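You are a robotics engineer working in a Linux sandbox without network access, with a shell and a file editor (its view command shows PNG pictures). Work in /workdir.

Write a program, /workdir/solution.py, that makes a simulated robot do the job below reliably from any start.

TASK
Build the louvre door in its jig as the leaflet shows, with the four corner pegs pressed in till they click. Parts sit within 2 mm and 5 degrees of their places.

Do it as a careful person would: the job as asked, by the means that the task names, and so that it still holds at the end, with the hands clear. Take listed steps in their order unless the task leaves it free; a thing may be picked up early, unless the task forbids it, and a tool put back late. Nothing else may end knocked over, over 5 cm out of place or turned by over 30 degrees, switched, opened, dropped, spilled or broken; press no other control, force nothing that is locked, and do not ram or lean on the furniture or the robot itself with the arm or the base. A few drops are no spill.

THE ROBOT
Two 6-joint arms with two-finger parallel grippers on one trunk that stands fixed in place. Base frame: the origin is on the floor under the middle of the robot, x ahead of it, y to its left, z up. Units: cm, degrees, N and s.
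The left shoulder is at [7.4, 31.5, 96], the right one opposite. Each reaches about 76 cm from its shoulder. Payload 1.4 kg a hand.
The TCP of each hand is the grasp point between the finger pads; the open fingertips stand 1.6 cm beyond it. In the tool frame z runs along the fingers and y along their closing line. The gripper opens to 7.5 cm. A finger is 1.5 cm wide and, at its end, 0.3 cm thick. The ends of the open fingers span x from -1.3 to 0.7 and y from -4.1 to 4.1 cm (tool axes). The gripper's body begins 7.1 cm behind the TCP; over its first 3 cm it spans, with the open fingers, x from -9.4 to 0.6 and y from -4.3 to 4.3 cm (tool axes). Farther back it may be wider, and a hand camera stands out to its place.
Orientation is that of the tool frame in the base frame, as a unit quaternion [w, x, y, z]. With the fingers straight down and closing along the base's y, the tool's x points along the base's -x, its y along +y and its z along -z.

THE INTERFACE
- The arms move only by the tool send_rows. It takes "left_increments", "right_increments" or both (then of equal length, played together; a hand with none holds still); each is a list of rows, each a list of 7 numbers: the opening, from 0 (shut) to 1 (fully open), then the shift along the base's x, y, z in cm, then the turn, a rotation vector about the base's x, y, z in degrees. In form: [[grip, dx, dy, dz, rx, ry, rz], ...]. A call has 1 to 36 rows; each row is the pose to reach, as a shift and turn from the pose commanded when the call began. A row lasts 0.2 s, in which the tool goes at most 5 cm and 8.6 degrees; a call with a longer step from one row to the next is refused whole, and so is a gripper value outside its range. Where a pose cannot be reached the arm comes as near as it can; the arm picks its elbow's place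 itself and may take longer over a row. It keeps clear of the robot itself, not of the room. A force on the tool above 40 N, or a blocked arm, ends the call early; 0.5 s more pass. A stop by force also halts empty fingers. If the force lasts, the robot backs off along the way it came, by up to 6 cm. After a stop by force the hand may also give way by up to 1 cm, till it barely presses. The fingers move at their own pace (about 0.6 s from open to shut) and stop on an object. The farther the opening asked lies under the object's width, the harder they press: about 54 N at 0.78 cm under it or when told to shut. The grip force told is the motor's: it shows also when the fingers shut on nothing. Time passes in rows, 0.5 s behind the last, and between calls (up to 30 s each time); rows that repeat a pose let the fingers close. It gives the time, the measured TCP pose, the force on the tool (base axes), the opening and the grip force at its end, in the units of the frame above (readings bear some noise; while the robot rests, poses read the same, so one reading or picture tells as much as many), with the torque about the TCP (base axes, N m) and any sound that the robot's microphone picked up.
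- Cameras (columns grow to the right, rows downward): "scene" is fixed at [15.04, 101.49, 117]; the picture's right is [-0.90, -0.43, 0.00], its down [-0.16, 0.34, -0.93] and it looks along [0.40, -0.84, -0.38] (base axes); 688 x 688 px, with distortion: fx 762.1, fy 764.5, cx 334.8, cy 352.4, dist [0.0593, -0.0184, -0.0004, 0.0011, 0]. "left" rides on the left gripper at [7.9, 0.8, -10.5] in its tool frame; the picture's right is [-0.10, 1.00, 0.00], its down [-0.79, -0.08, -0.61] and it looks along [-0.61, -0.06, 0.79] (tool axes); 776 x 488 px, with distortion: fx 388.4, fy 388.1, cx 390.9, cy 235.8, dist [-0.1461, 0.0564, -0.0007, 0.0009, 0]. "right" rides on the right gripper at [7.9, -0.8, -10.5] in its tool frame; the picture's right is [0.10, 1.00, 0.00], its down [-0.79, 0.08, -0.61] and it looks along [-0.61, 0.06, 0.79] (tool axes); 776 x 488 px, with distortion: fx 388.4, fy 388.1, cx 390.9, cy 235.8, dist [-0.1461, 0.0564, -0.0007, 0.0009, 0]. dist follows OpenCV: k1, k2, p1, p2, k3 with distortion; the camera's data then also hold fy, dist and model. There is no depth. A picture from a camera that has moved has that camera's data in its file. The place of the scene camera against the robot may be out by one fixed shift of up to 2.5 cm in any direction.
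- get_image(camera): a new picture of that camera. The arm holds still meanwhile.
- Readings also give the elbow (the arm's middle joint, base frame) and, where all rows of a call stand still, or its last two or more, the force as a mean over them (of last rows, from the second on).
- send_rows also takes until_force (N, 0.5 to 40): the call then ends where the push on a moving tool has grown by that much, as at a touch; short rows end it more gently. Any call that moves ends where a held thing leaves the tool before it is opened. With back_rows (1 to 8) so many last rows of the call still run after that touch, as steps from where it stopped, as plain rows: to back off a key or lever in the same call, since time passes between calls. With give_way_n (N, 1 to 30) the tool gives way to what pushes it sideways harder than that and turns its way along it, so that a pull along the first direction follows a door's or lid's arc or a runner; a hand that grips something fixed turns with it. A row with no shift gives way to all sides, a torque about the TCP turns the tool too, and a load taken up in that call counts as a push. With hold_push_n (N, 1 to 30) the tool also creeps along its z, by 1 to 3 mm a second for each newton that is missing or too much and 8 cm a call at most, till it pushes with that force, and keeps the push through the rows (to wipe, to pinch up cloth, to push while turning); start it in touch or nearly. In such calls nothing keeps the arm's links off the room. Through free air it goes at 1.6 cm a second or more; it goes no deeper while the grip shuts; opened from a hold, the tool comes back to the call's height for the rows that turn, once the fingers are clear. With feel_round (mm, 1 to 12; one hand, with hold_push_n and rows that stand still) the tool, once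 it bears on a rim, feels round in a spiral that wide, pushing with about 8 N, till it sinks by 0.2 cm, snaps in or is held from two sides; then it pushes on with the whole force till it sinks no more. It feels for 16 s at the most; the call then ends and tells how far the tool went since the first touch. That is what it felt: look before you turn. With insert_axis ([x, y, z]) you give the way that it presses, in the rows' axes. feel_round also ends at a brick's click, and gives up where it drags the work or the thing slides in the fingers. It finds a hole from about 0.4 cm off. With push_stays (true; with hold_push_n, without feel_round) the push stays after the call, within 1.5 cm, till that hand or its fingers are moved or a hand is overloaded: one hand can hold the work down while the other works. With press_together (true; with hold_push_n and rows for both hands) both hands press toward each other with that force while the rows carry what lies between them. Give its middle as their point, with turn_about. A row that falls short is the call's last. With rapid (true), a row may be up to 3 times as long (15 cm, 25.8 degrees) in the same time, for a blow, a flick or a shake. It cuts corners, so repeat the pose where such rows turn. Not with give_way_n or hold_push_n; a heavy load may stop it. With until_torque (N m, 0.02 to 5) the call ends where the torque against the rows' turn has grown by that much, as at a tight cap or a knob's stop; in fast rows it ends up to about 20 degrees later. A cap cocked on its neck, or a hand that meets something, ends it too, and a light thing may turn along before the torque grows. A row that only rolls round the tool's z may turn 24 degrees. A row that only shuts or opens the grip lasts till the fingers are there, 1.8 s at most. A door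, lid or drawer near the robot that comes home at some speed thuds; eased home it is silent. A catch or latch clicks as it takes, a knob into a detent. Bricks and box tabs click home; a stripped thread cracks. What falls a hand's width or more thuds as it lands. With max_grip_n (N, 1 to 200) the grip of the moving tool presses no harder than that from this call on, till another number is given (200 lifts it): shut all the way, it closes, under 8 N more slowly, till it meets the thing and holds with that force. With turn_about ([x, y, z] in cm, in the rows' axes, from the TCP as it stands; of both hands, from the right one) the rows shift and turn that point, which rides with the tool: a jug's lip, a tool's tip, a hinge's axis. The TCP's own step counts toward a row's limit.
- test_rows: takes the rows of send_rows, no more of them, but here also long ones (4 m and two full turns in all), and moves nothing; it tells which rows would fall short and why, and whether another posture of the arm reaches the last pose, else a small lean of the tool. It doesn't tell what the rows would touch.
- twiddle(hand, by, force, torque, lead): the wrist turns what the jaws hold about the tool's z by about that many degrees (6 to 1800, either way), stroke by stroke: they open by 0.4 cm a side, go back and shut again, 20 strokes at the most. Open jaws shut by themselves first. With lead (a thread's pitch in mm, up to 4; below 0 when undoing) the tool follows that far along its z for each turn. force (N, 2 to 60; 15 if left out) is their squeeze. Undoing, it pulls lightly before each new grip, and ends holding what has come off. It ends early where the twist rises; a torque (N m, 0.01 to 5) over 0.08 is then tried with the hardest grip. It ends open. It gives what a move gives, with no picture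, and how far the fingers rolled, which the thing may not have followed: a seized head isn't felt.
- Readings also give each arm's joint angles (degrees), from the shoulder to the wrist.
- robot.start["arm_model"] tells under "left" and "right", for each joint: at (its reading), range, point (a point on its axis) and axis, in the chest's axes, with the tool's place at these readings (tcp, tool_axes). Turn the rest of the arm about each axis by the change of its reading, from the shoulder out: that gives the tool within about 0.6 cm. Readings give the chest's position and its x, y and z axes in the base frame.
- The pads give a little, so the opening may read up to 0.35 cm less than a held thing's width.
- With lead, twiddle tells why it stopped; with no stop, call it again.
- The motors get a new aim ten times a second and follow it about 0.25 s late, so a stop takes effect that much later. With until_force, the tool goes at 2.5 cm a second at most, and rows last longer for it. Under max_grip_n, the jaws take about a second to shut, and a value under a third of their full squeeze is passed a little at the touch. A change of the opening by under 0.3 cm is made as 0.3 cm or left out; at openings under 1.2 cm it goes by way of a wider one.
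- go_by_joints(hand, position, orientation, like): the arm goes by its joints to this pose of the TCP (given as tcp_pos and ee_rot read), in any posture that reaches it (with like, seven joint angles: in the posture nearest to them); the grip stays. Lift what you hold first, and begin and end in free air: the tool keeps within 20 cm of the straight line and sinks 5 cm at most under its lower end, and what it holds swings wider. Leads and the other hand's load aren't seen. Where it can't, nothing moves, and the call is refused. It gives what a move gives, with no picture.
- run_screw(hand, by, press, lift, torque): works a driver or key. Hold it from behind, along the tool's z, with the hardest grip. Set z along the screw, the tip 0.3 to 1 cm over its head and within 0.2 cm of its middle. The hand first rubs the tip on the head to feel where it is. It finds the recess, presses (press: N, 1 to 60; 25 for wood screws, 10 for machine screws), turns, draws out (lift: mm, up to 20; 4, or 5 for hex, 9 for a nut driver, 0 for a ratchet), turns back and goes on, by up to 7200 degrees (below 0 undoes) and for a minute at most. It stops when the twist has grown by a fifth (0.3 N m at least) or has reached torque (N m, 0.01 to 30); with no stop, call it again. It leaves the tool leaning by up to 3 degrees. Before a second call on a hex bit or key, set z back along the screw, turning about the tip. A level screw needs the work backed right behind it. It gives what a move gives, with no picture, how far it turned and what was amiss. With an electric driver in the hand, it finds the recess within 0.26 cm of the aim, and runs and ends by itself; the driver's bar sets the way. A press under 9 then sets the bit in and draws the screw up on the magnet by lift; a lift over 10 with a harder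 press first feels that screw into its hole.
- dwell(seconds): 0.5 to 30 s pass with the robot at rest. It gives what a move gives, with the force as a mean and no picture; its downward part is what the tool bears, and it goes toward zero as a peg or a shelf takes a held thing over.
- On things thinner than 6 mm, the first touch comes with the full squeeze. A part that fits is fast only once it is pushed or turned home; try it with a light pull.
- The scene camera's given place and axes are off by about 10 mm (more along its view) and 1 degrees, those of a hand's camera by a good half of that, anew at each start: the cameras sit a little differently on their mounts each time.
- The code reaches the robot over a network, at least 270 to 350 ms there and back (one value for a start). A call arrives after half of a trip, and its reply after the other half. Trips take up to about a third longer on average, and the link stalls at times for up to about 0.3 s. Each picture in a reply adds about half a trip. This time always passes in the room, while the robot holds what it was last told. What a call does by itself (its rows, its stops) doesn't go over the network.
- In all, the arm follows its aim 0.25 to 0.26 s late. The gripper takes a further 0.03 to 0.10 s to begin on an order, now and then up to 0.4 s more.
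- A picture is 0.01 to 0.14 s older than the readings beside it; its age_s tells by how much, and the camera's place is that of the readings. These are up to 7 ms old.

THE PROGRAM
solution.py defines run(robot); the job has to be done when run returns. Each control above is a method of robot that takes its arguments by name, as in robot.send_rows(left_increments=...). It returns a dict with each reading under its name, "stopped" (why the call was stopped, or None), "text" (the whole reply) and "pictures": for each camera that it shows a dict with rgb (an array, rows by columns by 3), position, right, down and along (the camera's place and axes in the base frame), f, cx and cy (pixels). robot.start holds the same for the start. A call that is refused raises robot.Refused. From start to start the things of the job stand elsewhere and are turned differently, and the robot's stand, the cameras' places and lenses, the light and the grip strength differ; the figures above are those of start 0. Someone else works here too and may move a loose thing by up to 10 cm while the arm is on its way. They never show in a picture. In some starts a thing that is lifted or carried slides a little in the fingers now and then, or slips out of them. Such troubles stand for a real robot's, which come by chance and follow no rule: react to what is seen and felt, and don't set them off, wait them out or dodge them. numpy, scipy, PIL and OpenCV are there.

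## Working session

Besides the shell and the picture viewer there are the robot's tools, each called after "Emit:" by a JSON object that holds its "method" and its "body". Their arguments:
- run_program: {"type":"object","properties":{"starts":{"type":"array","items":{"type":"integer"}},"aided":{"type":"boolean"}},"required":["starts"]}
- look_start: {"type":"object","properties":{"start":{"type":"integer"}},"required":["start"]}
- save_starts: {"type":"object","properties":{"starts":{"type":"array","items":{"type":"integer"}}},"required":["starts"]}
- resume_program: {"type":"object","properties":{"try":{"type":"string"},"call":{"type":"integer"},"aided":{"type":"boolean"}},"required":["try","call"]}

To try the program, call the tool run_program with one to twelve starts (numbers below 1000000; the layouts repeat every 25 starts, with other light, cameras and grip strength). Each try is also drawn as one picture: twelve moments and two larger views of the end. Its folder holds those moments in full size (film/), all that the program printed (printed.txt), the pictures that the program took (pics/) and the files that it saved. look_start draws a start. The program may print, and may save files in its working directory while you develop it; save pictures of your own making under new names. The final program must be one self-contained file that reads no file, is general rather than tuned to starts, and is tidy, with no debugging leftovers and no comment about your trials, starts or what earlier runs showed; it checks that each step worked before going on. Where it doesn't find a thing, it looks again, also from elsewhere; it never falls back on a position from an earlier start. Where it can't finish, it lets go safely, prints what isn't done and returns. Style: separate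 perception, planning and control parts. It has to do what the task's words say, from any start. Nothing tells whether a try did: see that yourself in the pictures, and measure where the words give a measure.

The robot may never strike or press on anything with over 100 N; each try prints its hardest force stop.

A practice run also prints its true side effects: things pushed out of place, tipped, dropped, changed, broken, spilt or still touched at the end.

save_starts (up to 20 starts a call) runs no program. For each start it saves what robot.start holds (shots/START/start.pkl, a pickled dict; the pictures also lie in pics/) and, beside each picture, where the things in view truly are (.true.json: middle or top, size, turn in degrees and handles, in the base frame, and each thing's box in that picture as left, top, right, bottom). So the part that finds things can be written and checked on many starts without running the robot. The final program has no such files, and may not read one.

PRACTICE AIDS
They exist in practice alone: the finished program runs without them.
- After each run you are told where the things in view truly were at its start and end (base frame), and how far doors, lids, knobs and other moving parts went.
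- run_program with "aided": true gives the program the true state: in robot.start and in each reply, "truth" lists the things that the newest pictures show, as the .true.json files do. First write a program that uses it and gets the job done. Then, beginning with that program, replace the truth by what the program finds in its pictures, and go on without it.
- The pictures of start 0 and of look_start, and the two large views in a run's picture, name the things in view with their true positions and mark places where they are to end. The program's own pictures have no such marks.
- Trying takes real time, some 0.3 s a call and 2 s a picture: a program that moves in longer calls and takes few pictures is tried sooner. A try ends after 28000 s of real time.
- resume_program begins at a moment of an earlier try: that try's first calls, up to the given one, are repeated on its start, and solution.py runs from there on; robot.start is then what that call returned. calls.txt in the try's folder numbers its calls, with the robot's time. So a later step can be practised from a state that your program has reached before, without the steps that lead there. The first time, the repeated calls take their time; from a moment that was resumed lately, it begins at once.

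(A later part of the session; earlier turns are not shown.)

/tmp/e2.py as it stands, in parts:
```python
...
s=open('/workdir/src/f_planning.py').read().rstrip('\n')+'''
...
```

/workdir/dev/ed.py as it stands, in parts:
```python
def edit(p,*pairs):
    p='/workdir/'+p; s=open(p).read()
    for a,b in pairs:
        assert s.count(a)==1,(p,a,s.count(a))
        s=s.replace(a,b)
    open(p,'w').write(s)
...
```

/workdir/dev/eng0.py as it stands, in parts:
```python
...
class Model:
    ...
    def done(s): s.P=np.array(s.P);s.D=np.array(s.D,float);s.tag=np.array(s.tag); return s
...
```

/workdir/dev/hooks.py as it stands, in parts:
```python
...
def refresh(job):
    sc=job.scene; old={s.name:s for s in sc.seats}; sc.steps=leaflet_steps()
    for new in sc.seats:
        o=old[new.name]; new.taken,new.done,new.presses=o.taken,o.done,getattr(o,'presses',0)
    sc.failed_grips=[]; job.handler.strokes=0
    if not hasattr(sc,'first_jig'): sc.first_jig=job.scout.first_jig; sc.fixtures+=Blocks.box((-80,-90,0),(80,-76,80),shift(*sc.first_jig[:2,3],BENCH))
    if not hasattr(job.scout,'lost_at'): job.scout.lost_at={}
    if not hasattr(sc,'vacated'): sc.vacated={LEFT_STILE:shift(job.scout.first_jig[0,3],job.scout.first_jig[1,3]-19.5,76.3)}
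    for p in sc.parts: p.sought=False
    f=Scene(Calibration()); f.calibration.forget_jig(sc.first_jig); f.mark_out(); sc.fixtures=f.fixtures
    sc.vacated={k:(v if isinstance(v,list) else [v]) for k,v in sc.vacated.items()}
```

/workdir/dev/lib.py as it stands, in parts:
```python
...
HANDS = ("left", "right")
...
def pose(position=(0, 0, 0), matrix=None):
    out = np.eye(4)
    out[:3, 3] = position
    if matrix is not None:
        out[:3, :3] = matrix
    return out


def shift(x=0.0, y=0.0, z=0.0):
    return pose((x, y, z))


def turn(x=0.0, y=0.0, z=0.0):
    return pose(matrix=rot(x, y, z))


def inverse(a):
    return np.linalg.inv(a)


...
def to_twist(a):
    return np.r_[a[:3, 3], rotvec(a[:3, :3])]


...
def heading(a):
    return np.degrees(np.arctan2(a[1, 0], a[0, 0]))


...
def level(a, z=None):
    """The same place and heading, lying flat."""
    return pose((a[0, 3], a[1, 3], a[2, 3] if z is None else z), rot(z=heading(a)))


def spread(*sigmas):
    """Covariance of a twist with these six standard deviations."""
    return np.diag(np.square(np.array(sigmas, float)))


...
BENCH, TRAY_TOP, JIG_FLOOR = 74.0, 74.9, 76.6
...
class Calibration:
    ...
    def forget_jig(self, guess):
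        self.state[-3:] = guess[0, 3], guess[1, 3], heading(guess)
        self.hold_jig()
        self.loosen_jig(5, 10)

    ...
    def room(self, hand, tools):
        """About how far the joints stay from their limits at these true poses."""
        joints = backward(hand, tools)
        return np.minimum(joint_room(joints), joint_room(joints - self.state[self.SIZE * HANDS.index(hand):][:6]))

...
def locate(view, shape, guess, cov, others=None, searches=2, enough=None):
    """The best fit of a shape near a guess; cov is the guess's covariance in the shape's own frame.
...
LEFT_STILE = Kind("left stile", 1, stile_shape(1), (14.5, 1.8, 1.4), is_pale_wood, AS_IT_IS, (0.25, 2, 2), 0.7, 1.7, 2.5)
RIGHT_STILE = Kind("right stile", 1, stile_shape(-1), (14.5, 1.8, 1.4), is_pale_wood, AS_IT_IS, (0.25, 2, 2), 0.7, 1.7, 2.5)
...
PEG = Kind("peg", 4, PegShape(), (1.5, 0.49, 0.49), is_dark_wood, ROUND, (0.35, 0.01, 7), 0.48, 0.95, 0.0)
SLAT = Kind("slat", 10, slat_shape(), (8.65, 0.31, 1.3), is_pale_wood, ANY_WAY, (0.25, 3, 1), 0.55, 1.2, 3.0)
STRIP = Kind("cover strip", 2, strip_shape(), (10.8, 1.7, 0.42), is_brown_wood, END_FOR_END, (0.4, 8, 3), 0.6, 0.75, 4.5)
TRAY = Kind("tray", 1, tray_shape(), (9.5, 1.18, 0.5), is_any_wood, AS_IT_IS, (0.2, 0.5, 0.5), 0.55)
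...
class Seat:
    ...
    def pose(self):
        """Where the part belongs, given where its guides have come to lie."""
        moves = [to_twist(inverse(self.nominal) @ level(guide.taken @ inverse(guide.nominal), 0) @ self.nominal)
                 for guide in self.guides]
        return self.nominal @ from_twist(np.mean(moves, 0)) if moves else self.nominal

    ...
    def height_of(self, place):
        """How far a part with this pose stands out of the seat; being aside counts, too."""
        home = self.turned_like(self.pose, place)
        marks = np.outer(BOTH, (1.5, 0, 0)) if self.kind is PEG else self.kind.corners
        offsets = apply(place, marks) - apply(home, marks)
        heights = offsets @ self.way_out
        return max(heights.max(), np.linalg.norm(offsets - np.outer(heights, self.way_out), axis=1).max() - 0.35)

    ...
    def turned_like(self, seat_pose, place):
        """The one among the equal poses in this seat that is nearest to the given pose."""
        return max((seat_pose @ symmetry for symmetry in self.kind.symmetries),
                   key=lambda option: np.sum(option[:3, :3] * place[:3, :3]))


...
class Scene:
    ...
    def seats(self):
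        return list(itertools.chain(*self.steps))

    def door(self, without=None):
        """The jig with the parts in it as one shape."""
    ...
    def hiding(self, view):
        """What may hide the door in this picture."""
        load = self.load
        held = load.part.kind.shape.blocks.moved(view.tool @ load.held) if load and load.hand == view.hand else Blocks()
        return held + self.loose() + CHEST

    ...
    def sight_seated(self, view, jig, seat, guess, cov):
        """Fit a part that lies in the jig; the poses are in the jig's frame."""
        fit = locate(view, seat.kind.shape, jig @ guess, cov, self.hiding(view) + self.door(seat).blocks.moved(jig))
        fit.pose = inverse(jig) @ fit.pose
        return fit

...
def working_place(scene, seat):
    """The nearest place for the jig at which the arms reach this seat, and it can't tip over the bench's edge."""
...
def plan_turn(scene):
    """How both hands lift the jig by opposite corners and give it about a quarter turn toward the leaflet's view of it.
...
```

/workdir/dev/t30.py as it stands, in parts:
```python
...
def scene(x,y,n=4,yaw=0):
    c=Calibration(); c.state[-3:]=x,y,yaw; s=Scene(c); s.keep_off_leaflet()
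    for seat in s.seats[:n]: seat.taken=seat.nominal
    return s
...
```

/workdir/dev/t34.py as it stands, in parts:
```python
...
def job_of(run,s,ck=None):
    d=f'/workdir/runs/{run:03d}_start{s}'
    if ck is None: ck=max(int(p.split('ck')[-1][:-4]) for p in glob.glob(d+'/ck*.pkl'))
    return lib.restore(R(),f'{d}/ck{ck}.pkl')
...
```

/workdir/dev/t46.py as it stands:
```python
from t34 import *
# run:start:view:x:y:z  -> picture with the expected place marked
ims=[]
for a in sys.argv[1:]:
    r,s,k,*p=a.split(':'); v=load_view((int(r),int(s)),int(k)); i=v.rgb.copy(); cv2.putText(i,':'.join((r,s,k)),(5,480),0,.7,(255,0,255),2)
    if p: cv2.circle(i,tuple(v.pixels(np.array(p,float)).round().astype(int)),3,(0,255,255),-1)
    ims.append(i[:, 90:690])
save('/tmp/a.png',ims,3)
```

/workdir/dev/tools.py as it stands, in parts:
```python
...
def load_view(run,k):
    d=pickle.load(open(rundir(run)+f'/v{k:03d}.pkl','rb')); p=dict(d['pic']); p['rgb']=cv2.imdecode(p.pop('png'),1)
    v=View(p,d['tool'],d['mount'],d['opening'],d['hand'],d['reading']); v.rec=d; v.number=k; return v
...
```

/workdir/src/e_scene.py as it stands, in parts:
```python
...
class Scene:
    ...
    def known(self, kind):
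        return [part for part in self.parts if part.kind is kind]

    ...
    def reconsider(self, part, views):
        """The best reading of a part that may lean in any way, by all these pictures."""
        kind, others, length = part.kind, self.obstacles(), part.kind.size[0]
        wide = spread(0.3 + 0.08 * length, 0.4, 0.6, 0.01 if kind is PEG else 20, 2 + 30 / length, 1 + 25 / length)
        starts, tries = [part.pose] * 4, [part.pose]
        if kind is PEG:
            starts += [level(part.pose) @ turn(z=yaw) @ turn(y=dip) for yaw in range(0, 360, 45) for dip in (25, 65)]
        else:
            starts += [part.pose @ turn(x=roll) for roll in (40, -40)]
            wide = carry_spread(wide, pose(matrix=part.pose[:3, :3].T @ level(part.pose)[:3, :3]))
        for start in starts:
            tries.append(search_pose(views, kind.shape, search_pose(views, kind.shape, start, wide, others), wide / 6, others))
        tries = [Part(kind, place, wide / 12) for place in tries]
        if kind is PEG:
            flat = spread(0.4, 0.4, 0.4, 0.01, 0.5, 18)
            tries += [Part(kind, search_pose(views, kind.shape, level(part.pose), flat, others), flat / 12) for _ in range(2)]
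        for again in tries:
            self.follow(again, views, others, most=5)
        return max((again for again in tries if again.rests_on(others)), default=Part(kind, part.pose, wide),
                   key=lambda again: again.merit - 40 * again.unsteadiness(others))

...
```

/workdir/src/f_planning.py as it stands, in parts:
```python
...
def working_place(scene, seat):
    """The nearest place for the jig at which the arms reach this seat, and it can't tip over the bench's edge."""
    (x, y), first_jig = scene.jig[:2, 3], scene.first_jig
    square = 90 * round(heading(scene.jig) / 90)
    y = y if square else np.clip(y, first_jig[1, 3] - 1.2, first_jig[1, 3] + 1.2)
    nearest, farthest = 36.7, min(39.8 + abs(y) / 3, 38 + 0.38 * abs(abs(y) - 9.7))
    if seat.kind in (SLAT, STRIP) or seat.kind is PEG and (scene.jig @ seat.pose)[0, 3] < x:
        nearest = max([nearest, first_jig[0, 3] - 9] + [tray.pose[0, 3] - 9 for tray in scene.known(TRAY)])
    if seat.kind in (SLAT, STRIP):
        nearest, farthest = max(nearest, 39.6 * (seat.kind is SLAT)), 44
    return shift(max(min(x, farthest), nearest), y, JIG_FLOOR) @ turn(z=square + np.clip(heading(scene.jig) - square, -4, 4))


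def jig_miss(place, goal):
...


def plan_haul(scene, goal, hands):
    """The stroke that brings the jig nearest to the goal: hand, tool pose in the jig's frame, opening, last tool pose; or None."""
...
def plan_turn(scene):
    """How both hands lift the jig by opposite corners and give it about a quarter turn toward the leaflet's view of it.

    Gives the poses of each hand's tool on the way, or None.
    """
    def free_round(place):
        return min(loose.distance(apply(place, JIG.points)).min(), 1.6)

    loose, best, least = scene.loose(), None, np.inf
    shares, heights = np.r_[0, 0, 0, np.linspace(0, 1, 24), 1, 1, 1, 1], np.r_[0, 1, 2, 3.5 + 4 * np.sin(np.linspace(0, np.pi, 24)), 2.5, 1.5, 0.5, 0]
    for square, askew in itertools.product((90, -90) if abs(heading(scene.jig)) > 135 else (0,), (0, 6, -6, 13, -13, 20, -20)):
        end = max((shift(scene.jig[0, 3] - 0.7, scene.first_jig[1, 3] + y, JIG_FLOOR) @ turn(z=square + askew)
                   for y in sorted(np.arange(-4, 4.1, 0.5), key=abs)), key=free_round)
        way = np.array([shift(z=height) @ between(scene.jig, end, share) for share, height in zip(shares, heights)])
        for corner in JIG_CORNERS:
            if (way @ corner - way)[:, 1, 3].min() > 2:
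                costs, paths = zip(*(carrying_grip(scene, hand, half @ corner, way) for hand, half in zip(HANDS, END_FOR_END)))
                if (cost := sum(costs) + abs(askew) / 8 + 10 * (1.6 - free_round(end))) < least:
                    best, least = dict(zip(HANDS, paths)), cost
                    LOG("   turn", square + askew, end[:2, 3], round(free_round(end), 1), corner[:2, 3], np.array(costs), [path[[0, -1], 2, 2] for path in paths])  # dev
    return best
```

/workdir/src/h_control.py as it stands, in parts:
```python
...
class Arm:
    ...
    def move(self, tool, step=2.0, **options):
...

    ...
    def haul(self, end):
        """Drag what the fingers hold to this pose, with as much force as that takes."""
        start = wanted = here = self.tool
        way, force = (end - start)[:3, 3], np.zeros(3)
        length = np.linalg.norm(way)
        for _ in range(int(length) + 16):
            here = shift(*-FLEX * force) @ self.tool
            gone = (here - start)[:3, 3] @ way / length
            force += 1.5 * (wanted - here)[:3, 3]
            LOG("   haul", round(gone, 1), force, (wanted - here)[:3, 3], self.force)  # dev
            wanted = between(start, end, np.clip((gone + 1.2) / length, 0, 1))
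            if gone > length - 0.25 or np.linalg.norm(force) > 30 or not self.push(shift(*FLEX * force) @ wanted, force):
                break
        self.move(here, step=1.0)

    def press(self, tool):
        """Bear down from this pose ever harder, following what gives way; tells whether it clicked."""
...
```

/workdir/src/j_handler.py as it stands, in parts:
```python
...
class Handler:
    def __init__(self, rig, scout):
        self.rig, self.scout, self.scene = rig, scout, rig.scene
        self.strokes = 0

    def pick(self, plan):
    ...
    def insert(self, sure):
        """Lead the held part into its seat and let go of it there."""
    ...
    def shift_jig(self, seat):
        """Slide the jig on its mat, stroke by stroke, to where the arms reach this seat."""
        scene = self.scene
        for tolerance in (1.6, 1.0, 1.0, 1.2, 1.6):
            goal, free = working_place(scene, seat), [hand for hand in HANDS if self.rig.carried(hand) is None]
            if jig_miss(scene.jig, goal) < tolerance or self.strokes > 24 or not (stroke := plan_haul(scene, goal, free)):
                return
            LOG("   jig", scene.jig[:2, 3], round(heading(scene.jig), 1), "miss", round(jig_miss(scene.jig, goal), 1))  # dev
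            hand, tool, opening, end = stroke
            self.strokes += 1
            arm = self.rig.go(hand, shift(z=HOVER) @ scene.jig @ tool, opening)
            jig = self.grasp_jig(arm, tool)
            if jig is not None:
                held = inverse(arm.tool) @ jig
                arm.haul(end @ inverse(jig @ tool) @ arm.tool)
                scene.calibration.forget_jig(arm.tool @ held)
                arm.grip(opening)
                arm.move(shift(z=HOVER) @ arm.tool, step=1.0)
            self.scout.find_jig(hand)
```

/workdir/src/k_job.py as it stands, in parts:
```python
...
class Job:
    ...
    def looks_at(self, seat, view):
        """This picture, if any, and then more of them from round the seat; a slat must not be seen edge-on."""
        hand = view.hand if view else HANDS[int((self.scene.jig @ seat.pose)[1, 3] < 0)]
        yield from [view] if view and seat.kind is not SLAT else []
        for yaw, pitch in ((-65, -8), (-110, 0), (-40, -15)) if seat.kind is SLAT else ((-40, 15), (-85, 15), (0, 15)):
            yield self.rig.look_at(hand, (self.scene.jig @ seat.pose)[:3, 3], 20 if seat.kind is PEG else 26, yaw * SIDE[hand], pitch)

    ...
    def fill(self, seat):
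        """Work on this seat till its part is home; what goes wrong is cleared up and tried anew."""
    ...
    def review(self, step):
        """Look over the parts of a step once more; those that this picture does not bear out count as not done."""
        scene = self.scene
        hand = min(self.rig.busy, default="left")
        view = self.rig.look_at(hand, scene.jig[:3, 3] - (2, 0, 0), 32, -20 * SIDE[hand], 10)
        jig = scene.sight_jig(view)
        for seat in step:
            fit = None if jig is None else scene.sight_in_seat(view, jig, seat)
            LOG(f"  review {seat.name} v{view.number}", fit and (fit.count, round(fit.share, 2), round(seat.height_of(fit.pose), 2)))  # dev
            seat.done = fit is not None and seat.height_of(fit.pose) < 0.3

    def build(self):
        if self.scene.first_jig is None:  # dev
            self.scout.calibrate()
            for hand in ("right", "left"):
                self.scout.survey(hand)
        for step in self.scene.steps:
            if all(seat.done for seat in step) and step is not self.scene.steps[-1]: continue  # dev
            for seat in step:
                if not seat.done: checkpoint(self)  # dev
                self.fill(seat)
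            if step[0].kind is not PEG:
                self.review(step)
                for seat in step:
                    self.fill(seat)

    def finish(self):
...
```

View /workdir/runs/050_start100/film/11_2278s.png

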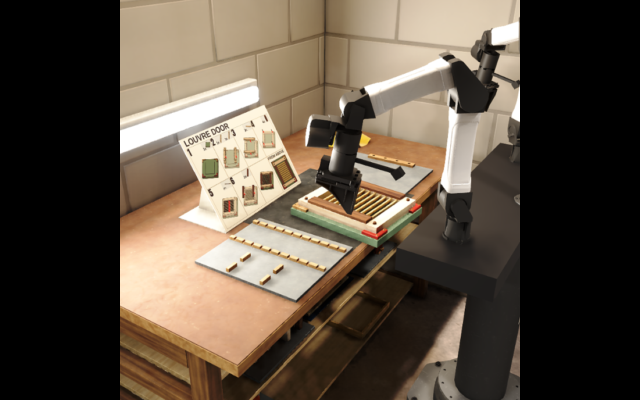

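```bash
cd /workdir; tail -60 runs/050_start100/log.txt | cut -c1-200 | grep -v "station\|haul"; ls -la runs/050_start100/ | head -12; tail -3 runs/050_start100/calls.txt
```

```text
[1177]     strained v225 n=616 s=0.85 [ 0.03 -0.17 -0.18 -0.29 -0.14 -0.26]
[1177]    DEPTH left cover strip 0.3 0.5
[1181]     door v226 n=892 s=0.83 [ 0.04 -0.04 -0.05 -0.16  0.2   0.04]
[1181]       in seat [(45, 0.8), (49, 0.89)]
[1181]   RESULT left cover strip v226 (45, 0.8, array([ 0.05, -0.03, -0.02,  0.12, -0.02,  0.92]), np.float64(-0.01))
[1181] CHECKPOINT
[1181] == right cover strip left cost 2.5 to seat [49.2  61.92 76.61] roll 0 held [-4.47  0.    2.16] [-0.98  0.    0.17]
[1183]       either 56 1.00 56 1.00 gain 0 [-0.44 -0.32 -0.32 -0.01 -0.17 -0.69]
[1183]     part v227 56 1.0 [-0.45 -0.31 -0.31 -0.12 -0.14 -0.65]
[1188]     at grip [-0.12  0.09 -0.1  -0.11 -0.39  0.23]
[1194]       either 42 0.79 36 0.88 gain -2 [-0.28  0.04  0.56  1.3  -2.9   0.16]
[1194]     held v229 n=42 s=0.79 [-0.26 -0.06  0.11 -0.05 -0.68 -0.47] 
[1194]     door v229 n=608 s=0.86 [ 0.05 -0.08  0.    0.03  0.09 -0.01]
[1197]    above   [ -0.01  -0.03   1.83 -18.11   0.2   -0.09]
[1203]     strained v230 n=615 s=0.88 [ 0.03 -0.21 -0.1   0.07 -0.07 -0.01]
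[1203]    DEPTH right cover strip 0.08 0.14
[1207]     door v231 n=806 s=0.84 [ 0.    0.25 -0.02 -0.01  0.    0.02]
[1207]       in seat [(46, 0.9), (42, 0.89)]
[1207]   RESULT right cover strip v231 (46, 0.9, array([ 0.08, -0.03, -0.05, -0.02, -0.5 ,  0.11]), np.float64(0.04))
[1209]     door v232 n=748 s=0.64 [-0.04  0.01  0.04 -0.06  0.08  0.01]
[1209]       in seat [(30, 0.58), (45, 0.82)]
[1209]   review left cover strip v232 (45, 0.82, np.float64(1.32))
[1209]       in seat [(44, 0.79), (44, 0.79)]
[1209]   review right cover strip v232 (44, 0.79, np.float64(0.06))
[1211]     door v233 n=851 s=0.71 [-0.    0.12 -0.11  0.16  0.24 -0.14]
[1211]       in seat [(31, 0.51), (40, 0.67)]
[1211]   RESULT left cover strip v233 (40, 0.67, array([ 0.11,  0.3 ,  0.74, -0.46, -1.13,  0.5 ]), np.float64(0.97))
[1213]     door v234 n=802 s=0.72 [-0.2   0.11  0.05  0.43 -0.06  0.02]
[1213]       in seat [(62, 0.91), (62, 0.91)]
[1213]   RESULT left cover strip v234 (62, 0.91, array([ 0.13,  0.07,  0.56, -0.27, -1.15,  0.13]), np.float64(0.78))
[1213]   found cover strip [43.65 24.79 80.38] yaw -3 tilt 1 share 0.00
[1213] TROUBLE the left cover strip does not sit right
[1213] == left cover strip left cost 2.1 to seat [43.65 24.79 80.38] roll 0 held [-4.5   0.    1.76] [-1.    0.    0.09]
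[1215]       either 50 0.75 54 0.66 gain -3 [ 4.56 -0.13 -0.36 -0.09 -0.09  0.48]
[1215]     part v235 50 0.75 [ 0.53 -0.03  0.02  0.07  0.23 -0.26]
[1219]     at grip [-0.13  0.04 -0.02  0.11 -0.26  0.06]
[1225]       either 25 0.83 23 0.74 gain -4 [-0.25  0.08  0.11  0.56 -3.25  0.92]
[1225]     held v237 n=25 s=0.83 [-0.35  0.01 -0.01 -0.02 -0.01  0.4 ] 
[1225]     door v237 n=561 s=0.72 [ 0.08 -0.05 -0.05 -0.21  0.09 -0.47]
[1227]    above   [  0.12   0.05   1.86 -18.15   0.12   0.06]
[1233]     strained v238 n=586 s=0.85 [ 0.05 -0.16 -0.18 -0.14 -0.19 -0.29]
[1233]    DEPTH left cover strip 0.2 0.38
[1237]     door v239 n=871 s=0.84 [ 0.03  0.02 -0.07 -0.15  0.34 -0.06]
[1237]       in seat [(44, 0.79), (47, 0.87)]
[1237]   RESULT left cover strip v239 (44, 0.79, array([ 0.09, -0.04, -0.02, -0.02, -0.3 , -0.26]), np.float64(0.04))
[1237] CHECKPOINT
total 135336
drwxr-xr-x   4 agent agent   12288 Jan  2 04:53 .
drwxr-xr-x 115 agent agent    4096 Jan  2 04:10 ..
-rw-r--r--   1 agent agent   28036 Jan  1  1970 calls.txt
-rw-r--r--   1 agent agent   28994 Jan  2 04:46 ck1057.pkl
-rw-r--r--   1 agent agent   28748 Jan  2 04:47 ck1088.pkl
-rw-r--r--   1 agent agent   28514 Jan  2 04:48 ck1120.pkl
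-rw-r--r--   1 agent agent   28329 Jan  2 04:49 ck1153.pkl
-rw-r--r--   1 agent agent   28112 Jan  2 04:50 ck1181.pkl
-rw-r--r--   1 agent agent   28052 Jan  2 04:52 ck1237.pkl
-rw-r--r--   1 agent agent   29770 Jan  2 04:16 ck212.pkl
-rw-r--r--   1 agent agent   29607 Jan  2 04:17 ck241.pkl
1236 2273.7 s send_rows
1237 2274.1 s get_image
1238 2277.9 s send_rows
```

```bash
cd /workdir; cat dev/t34.py | head -40; cd dev; cat > t75.py <<'E'
from t34 import *
import sys
run,start,ck,name=sys.argv[1],int(sys.argv[2]),int(sys.argv[3]),sys.argv[4]
job=job_of(run,start,ck); sc=job.scene; lib.LOG=lambda *a:None
seat=[s for s in sc.seats if s.name==name][0]
for k in sys.argv[5:]:
    v=load_view((run,start),int(k))
    seat.taken=seat.pose
    jig=lib.locate(v,sc.door(),sc.jig,lib.spread(.3,.3,.3,.5,.5,.5),sc.hiding(v)).pose
    for cov in (lib.spread(0.12, 0.1, 0.15, 1, 0.6, 0.5), lib.spread(0.5, 0.4, 0.8, 5, 3, 2)):
        f=sc.sight_seated(v,jig,seat,seat.pose,cov)
        print(k,f.count,round(f.share,2),round(f.merit,1),lib.to_twist(lib.inverse(seat.turned_like(seat.pose,f.pose))@f.pose),round(seat.height_of(f.pose),2))
E
python3 t75.py 050 100 1181 "left cover strip" 226 232 234 239
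```

```text
from tools import *
import lib
exec(open('/workdir/dev/hooks.py').read().split("VIEWS=[0]")[0],lib.__dict__)
src=open('/workdir/dev/hooks.py').read(); exec('KINDS='+src.split('KINDS=')[1],lib.__dict__)
class R: pass
def job_of(run,s,ck=None):
    d=f'/workdir/runs/{run:03d}_start{s}'
    if ck is None: ck=max(int(p.split('ck')[-1][:-4]) for p in glob.glob(d+'/ck*.pkl'))
    return lib.restore(R(),f'{d}/ck{ck}.pkl')
def show(p): return p and f"{p.hand} {p.cost:.1f} {not p.seat and p.target[:2,3]} roll {p.roll} {p.held[:3,3]} {p.held[:3,0]}"
if __name__=='__main__':
  for s in (45,46,38):
    j=job_of(22,s); sc=j.scene
    for seat in sc.seats[:4]:
        if seat.taken is not None: seat.note(seat.taken)
    print(s,'jig',sc.jig[:3,3],heading(sc.jig))
    for seat in sc.steps[2]: seat.taken=None
    for p in sc.known(PEG):
        print('  peg',p.pose[:3,3],p.pose[:3,0],round(p.share,2))
        for seat in sc.steps[2]:
            print('     ',seat.name,show(plan_to_seat(sc,p,seat)),'|',show(plan_to_rest(sc,p,seat)))Traceback (most recent call last):
  File "/workdir/dev/t75.py", line 4, in <module>
    job=job_of(run,start,ck); sc=job.scene; lib.LOG=lambda *a:None
  File "/workdir/dev/t34.py", line 7, in job_of
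    d=f'/workdir/runs/{run:03d}_start{s}'
                      ^^^^^^^^^
ValueError: Unknown format code 'd' for object of type 'str'
```

```bash
cd /workdir/dev; sed -i 's/run,start,ck,name=sys.argv\[1\]/run,start,ck,name=int(sys.argv[1])/' t75.py; python3 t75.py 50 100 1181 "left cover strip" 226 232 234 239; python3 t46.py 50:100:226 50:100:232 50:100:234 50:100:239
```

```text
226 45 0.8 38.4 [-0.02 -0.03 -0.02  0.12 -0.01  0.83] -0.01
226 45 0.8 38.4 [ 0.31  0.1   0.67  0.64 -1.02  0.03] 0.88
232 28 0.54 13.6 [-0.01  0.25  0.04  0.03 -0.03  0.34] 0.05
232 44 0.81 38.0 [ 0.08  0.22  0.4  -3.77 -3.09  0.48] 1.09
234 61 0.9 56.8 [ 0.1   0.08  0.56 -0.28 -0.77 -0.28] 0.71
234 61 0.9 56.8 [-0.02  0.11  0.6  -0.72 -2.03  0.47] 1.0
239 44 0.79 36.8 [ 0.02 -0.04 -0.01 -0.04 -0.21 -0.36] 0.03
239 49 0.91 46.0 [-0.29  0.11  0.63  0.23  2.09 -0.03] 1.04
```

View /tmp/a.png

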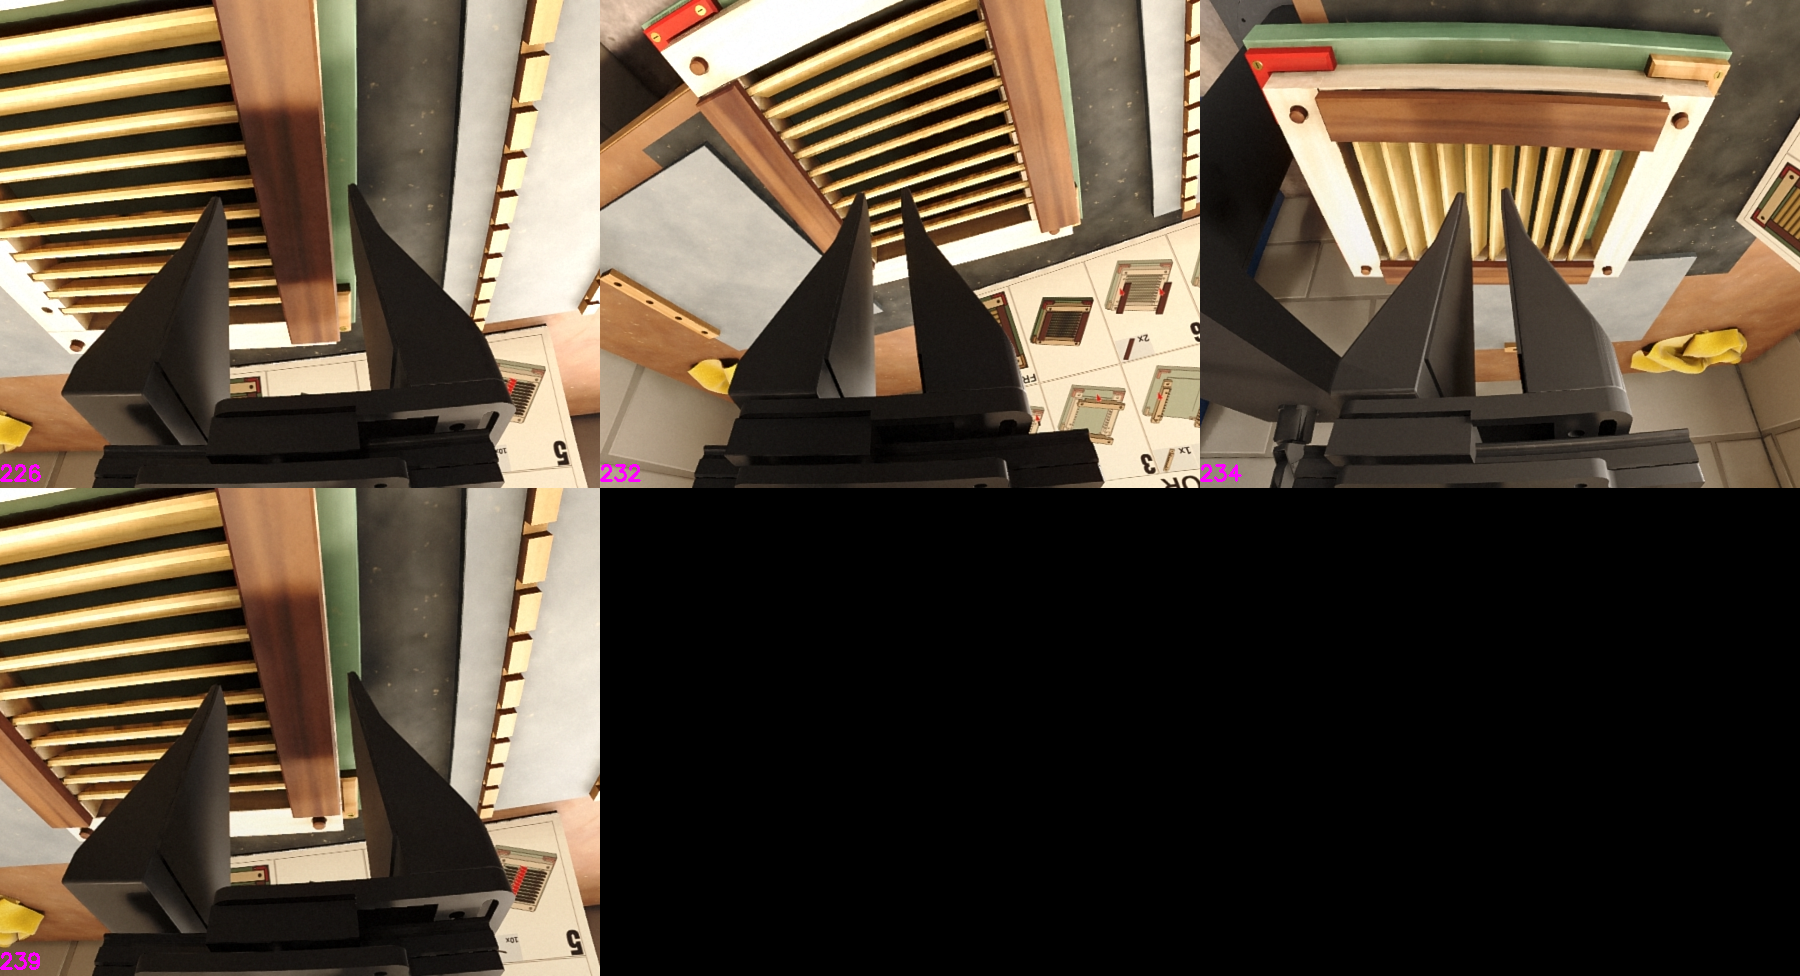

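```bash
cd /workdir; python3 - <<'E'
import sys; sys.path.insert(0,'dev')
from ed import *
edit('src/f_planning.py',
('''    nearest, farthest = 36.7, min(39.8 + abs(y) / 3, 38 + 0.38 * abs(abs(y) - 9.7))
    if seat.kind in (SLAT, STRIP) or seat.kind is PEG and (scene.jig @ seat.pose)[0, 3] < x:
        nearest = max([nearest, first_jig[0, 3] - 9] + [tray.pose[0, 3] - 9 for tray in scene.known(TRAY)])
''','''    mat = max([first_jig[0, 3]] + [tray.pose[0, 3] for tray in scene.known(TRAY)])
    nearest, farthest = max(36.7, mat - 14), min(39.8 + abs(y) / 3, 38 + 0.38 * abs(abs(y) - 9.7))
    if seat.kind in (SLAT, STRIP) or seat.kind is PEG and (scene.jig @ seat.pose)[0, 3] < x:
        nearest = max(nearest, mat - 9.5)
'''),
('''    shares, heights = np.r_[0, 0, 0, np.linspace(0, 1, 24), 1, 1, 1, 1], np.r_[0, 1, 2, 3.5 + 4 * np.sin(np.linspace(0, np.pi, 24)), 2.5, 1.5, 0.5, 0]
    for square, askew in itertools.product((90, -90) if abs(heading(scene.jig)) > 135 else (0,), (0, 6, -6, 13, -13, 20, -20)):
        end = max((shift(scene.jig[0, 3] - 0.7, scene.first_jig[1, 3] + y, JIG_FLOOR) @ turn(z=square + askew)
                   for y in sorted(np.arange(-4, 4.1, 0.5), key=abs)), key=free_round)
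''','''    shares = np.r_[0, 0, 0, 0, np.linspace(0, 1, 22), 1, 1, 1, 1, 1]
    heights = np.r_[0, 1, 2.2, 3.6, 5 + 4 * np.sin(np.linspace(0, np.pi, 22)), 3.6, 2.5, 1.5, 0.5, 0]
    squares = (90, -90) if abs(heading(scene.jig)) > 135 else (0,)
    for square, askew, x in itertools.product(squares, (0, 6, -6, 13, -13, 20, -20), (41, 40, 39)):
        end = max((shift(x, scene.first_jig[1, 3] + y, JIG_FLOOR) @ turn(z=square + askew)
                   for y in sorted(np.arange(-4, 4.1, 0.5), key=abs)), key=free_round)
'''),
('''sum(costs) + abs(askew) / 8 + 10''','''sum(costs) + abs(askew) / 8 + 2 * (41 - x) + 10'''))
edit('src/h_control.py',
('''        """Drag what the fingers hold to this pose, with as much force as that takes."""''','''        """Drag what the fingers hold to this pose, with up to 20 N; tells whether it was held back by more."""'''),
('''np.linalg.norm(force) > 30 or''','''np.linalg.norm(force) > 20 or'''),
('''        self.move(here, step=1.0)
''','''        self.move(here, step=1.0)
        return np.linalg.norm(force) > 20
'''))
edit('src/j_handler.py',
('''        self.strokes = 0
''','''        self.strokes, self.barred = 0, []
'''),
('''            if jig_miss(scene.jig, goal) < tolerance or self.strokes > 24 or not (stroke := plan_haul(scene, goal, free)):
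                return
''','''            if jig_miss(scene.jig, goal) < tolerance or sum(jig_miss(place, goal) < 1.5 for place in self.barred) > 1:
                return
            if self.strokes > 24 or not (stroke := plan_haul(scene, goal, free)):
                return
'''),
('''                arm.haul(end @ inverse(jig @ tool) @ arm.tool)
''','''                if arm.haul(end @ inverse(jig @ tool) @ arm.tool):
                    self.barred.append(goal)
'''))
edit('src/e_scene.py',
('''            starts += [part.pose @ turn(x=roll) for roll in (40, -40)]
''','''            starts += [part.pose @ turn(x=roll) for roll in (40, -40)]
            starts += [part.pose @ shift(x) for x in (2, -2, 4, -4) if kind in (LEFT_STILE, RIGHT_STILE)]  # the slots look alike
'''))
edit('src/k_job.py',
('''        """This picture, if any, and then more of them from round the seat; a slat must not be seen edge-on."""
        hand = view.hand if view else HANDS[int((self.scene.jig @ seat.pose)[1, 3] < 0)]
        yield from [view] if view and seat.kind is not SLAT else []
        for yaw, pitch in ((-65, -8), (-110, 0), (-40, -15)) if seat.kind is SLAT else ((-40, 15), (-85, 15), (0, 15)):
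''','''        """This picture, if any, and then more of them from round the seat; slats and strips have to be seen from the side."""
        hand = view.hand if view and seat.kind is not STRIP else HANDS[int((self.scene.jig @ seat.pose)[1, 3] < 0)]
        sides = {SLAT: ((-65, -8), (-110, 0), (-40, -15)), STRIP: ((-85, 15), (-60, 25), (-105, 5))}
        yield from [view] if view and seat.kind not in sides else []
        for yaw, pitch in sides.get(seat.kind, ((-40, 15), (-85, 15), (0, 15))):
'''),
('''            if step[0].kind is not PEG:
                self.review(step)
                for seat in step:
                    self.fill(seat)
''','''            for _ in range(2 * (step[0].kind is not PEG)):
                doubted = self.review(step)
                for seat in doubted:
                    self.fill(seat)
                if not doubted:
                    break
'''),
('''        """Look over the parts of a step once more; those that this picture does not bear out count as not done."""''',
'''        """Look over the parts of a step once more; gives those that this picture does not bear out, which count as not done."""'''),
('''            seat.done = fit is not None and seat.height_of(fit.pose) < 0.3
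''','''            seat.done = fit is not None and seat.height_of(fit.pose) < 0.3
        return [seat for seat in step if not seat.done]
'''))
edit('dev/hooks.py',('job.handler.strokes=0','job.handler.strokes=0; job.handler.barred=[]'))
E
cat dev/t74.py; dev/build.sh dev/hooks.py dev/x8.py; python3 dev/chk.py; grep -h "review" runs/04[89]*/log.txt runs/050*/log.txt | awk '{k=$3; if ($0 ~ /None/) n[k]++; else t[k]++} END {for (k in t) print k, t[k], n[k]}'
```

```text
from t34 import *
lib.LOG=print
j=job_of(34,75,188); lib.refresh(j); sc=j.scene
print(working_place(sc,sc.seats[0])[:2,3])
sc.calibration.state[-3:]=39.8,14.3,183
for k in range(2):
    end,paths=plan_turn(sc)
    for h in HANDS: print(h,sc.calibration.room(h,paths[h]).round())
    sc.calibration.forget_jig(end)
slat 100 
left 22 
near 12 
right 22 
far 12 
```

```bash
cd /workdir/dev; ls ../runs/050_start125/ck*; cat > t74.py <<'E'
from t34 import *
import time
lib.LOG=print
for s,ck in ((100,53),(125,None)):
    ck=ck or min(int(p.split('ck')[-1][:-4]) for p in glob.glob(f'/workdir/runs/050_start{s}/ck*.pkl'))
    j=job_of(50,s,ck); lib.refresh(j); sc=j.scene
    print(working_place(sc,sc.seats[0])[:2,3])
    sc.calibration.state[-3:]=39.8,15.3,184
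    for k in range(2):
        t=time.time(); paths=plan_turn(sc); print('time',time.time()-t)
        for h in HANDS: print(h,sc.calibration.room(h,paths[h]).round())
        end=paths['left'][-1]@inverse(paths['left'][0])@sc.jig
        sc.calibration.forget_jig(shift(-2)@level(end,JIG_FLOOR)); print(sc.jig[:3,3],heading(sc.jig),working_place(sc,sc.seats[0])[:2,3])
E
python3 t74.py
```

```text
../runs/050_start125/ck505.pkl
../runs/050_start125/ck53.pkl
[39.74 14.27]
   turn -96 [41.   16.77] 1.4 [-12.3  -12.19] [0.67 9.83] [array([-0.98, -0.98]), array([-0.98, -0.87])]
   turn -96 [40.   16.77] 1.5 [-12.3  -12.19] [0.67 5.43] [array([-0.98, -0.98]), array([-0.98, -0.87])]
   turn -96 [39.   16.77] 1.5 [-12.3  -12.19] [0.67 3.34] [array([-0.98, -0.98]), array([-0.98, -0.87])]
time 10.370968341827393
left [27. 27. 26. 26. 25. 27. 28. 30. 31. 33. 34. 36. 37. 39. 41. 41. 42. 42. 43. 44. 44. 45. 44. 41. 38. 35. 33. 32. 31. 30. 30.]
right [38. 38. 38. 37. 37. 37. 37. 37. 37. 37. 36. 36. 35. 35. 34. 33. 32. 31. 29. 28. 26. 24. 22. 19. 16. 12. 14. 15. 16. 17. 18.]
[37.   16.77 76.6 ] -96.00000000000001 [39.4  16.77]
   turn -13 [39.   16.27] 1.6 [-15.19   9.3 ] [ 0.   10.01] [array([-1., -1.]), array([-1.  , -0.87])]
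   turn -20 [41.   17.27] 1.4 [-15.19   9.3 ] [0.   7.19] [array([-1., -1.]), array([-1.  , -0.87])]
   turn -20 [40.   17.77] 1.6 [-15.19   9.3 ] [0.   4.97] [array([-1., -1.]), array([-1.  , -0.87])]
time 4.736865758895874
left [25. 25. 24. 24. 23. 24. 25. 27. 27. 28. 28. 29. 29. 30. 31. 32. 33. 34. 36. 37. 39. 41. 42. 44. 44. 41. 39. 38. 37. 37. 36.]
right [36. 36. 36. 36. 35. 35. 34. 34. 33. 33. 32. 32. 31. 30. 29. 28. 27. 26. 25. 24. 22. 20. 18. 16. 13.  9. 12. 14. 16. 17. 19.]
[38.   17.77 76.6 ] -19.999999999999982 [39.4  15.47]
[39.72 14.23]
   turn -96 [41.   16.73] 1.4 [-12.3  -12.19] [0.67 9.67] [array([-0.98, -0.98]), array([-0.98, -0.87])]
   turn -96 [40.   16.73] 1.4 [-12.3  -12.19] [0.67 5.36] [array([-0.98, -0.98]), array([-0.98, -0.87])]
   turn -96 [39.   16.73] 1.5 [-12.3  -12.19] [0.67 3.3 ] [array([-0.98, -0.98]), array([-0.98, -0.87])]
time 10.476691961288452
left [27. 27. 26. 26. 25. 27. 28. 30. 31. 33. 34. 36. 37. 39. 41. 41. 42. 42. 43. 44. 44. 45. 44. 41. 38. 35. 33. 32. 31. 30. 30.]
right [38. 38. 38. 37. 37. 37. 37. 37. 37. 37. 36. 36. 35. 35. 34. 33. 32. 31. 29. 28. 26. 24. 22. 19. 16. 12. 14. 15. 17. 18. 18.]
[37.   16.73 76.6 ] -96.00000000000001 [39.45 16.73]
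   turn -13 [39.   16.23] 1.6 [-15.19   9.3 ] [0.   9.84] [array([-1., -1.]), array([-1.  , -0.87])]
   turn -20 [41.   17.23] 1.4 [-15.19   9.3 ] [0.   7.08] [array([-1., -1.]), array([-1.  , -0.87])]
   turn -20 [40.   17.73] 1.5 [-15.19   9.3 ] [0.  4.9] [array([-1., -1.]), array([-1.  , -0.87])]
   turn -20 [39.   17.73] 1.6 [-15.19   9.3 ] [0.   3.11] [array([-1., -1.]), array([-1.  , -0.87])]
time 4.714462995529175
left [25. 25. 24. 24. 23. 24. 26. 27. 28. 28. 29. 29. 30. 31. 32. 33. 34. 35. 36. 38. 39. 41. 43. 44. 42. 38. 37. 36. 35. 34. 34.]
right [36. 36. 36. 36. 35. 35. 35. 34. 34. 33. 33. 32. 31. 31. 30. 29. 28. 27. 26. 25. 24. 22. 20. 18. 16. 13. 15. 17. 18. 20. 21.]
[37.   17.73 76.6 ] -19.999999999999982 [39.45 15.43]
```

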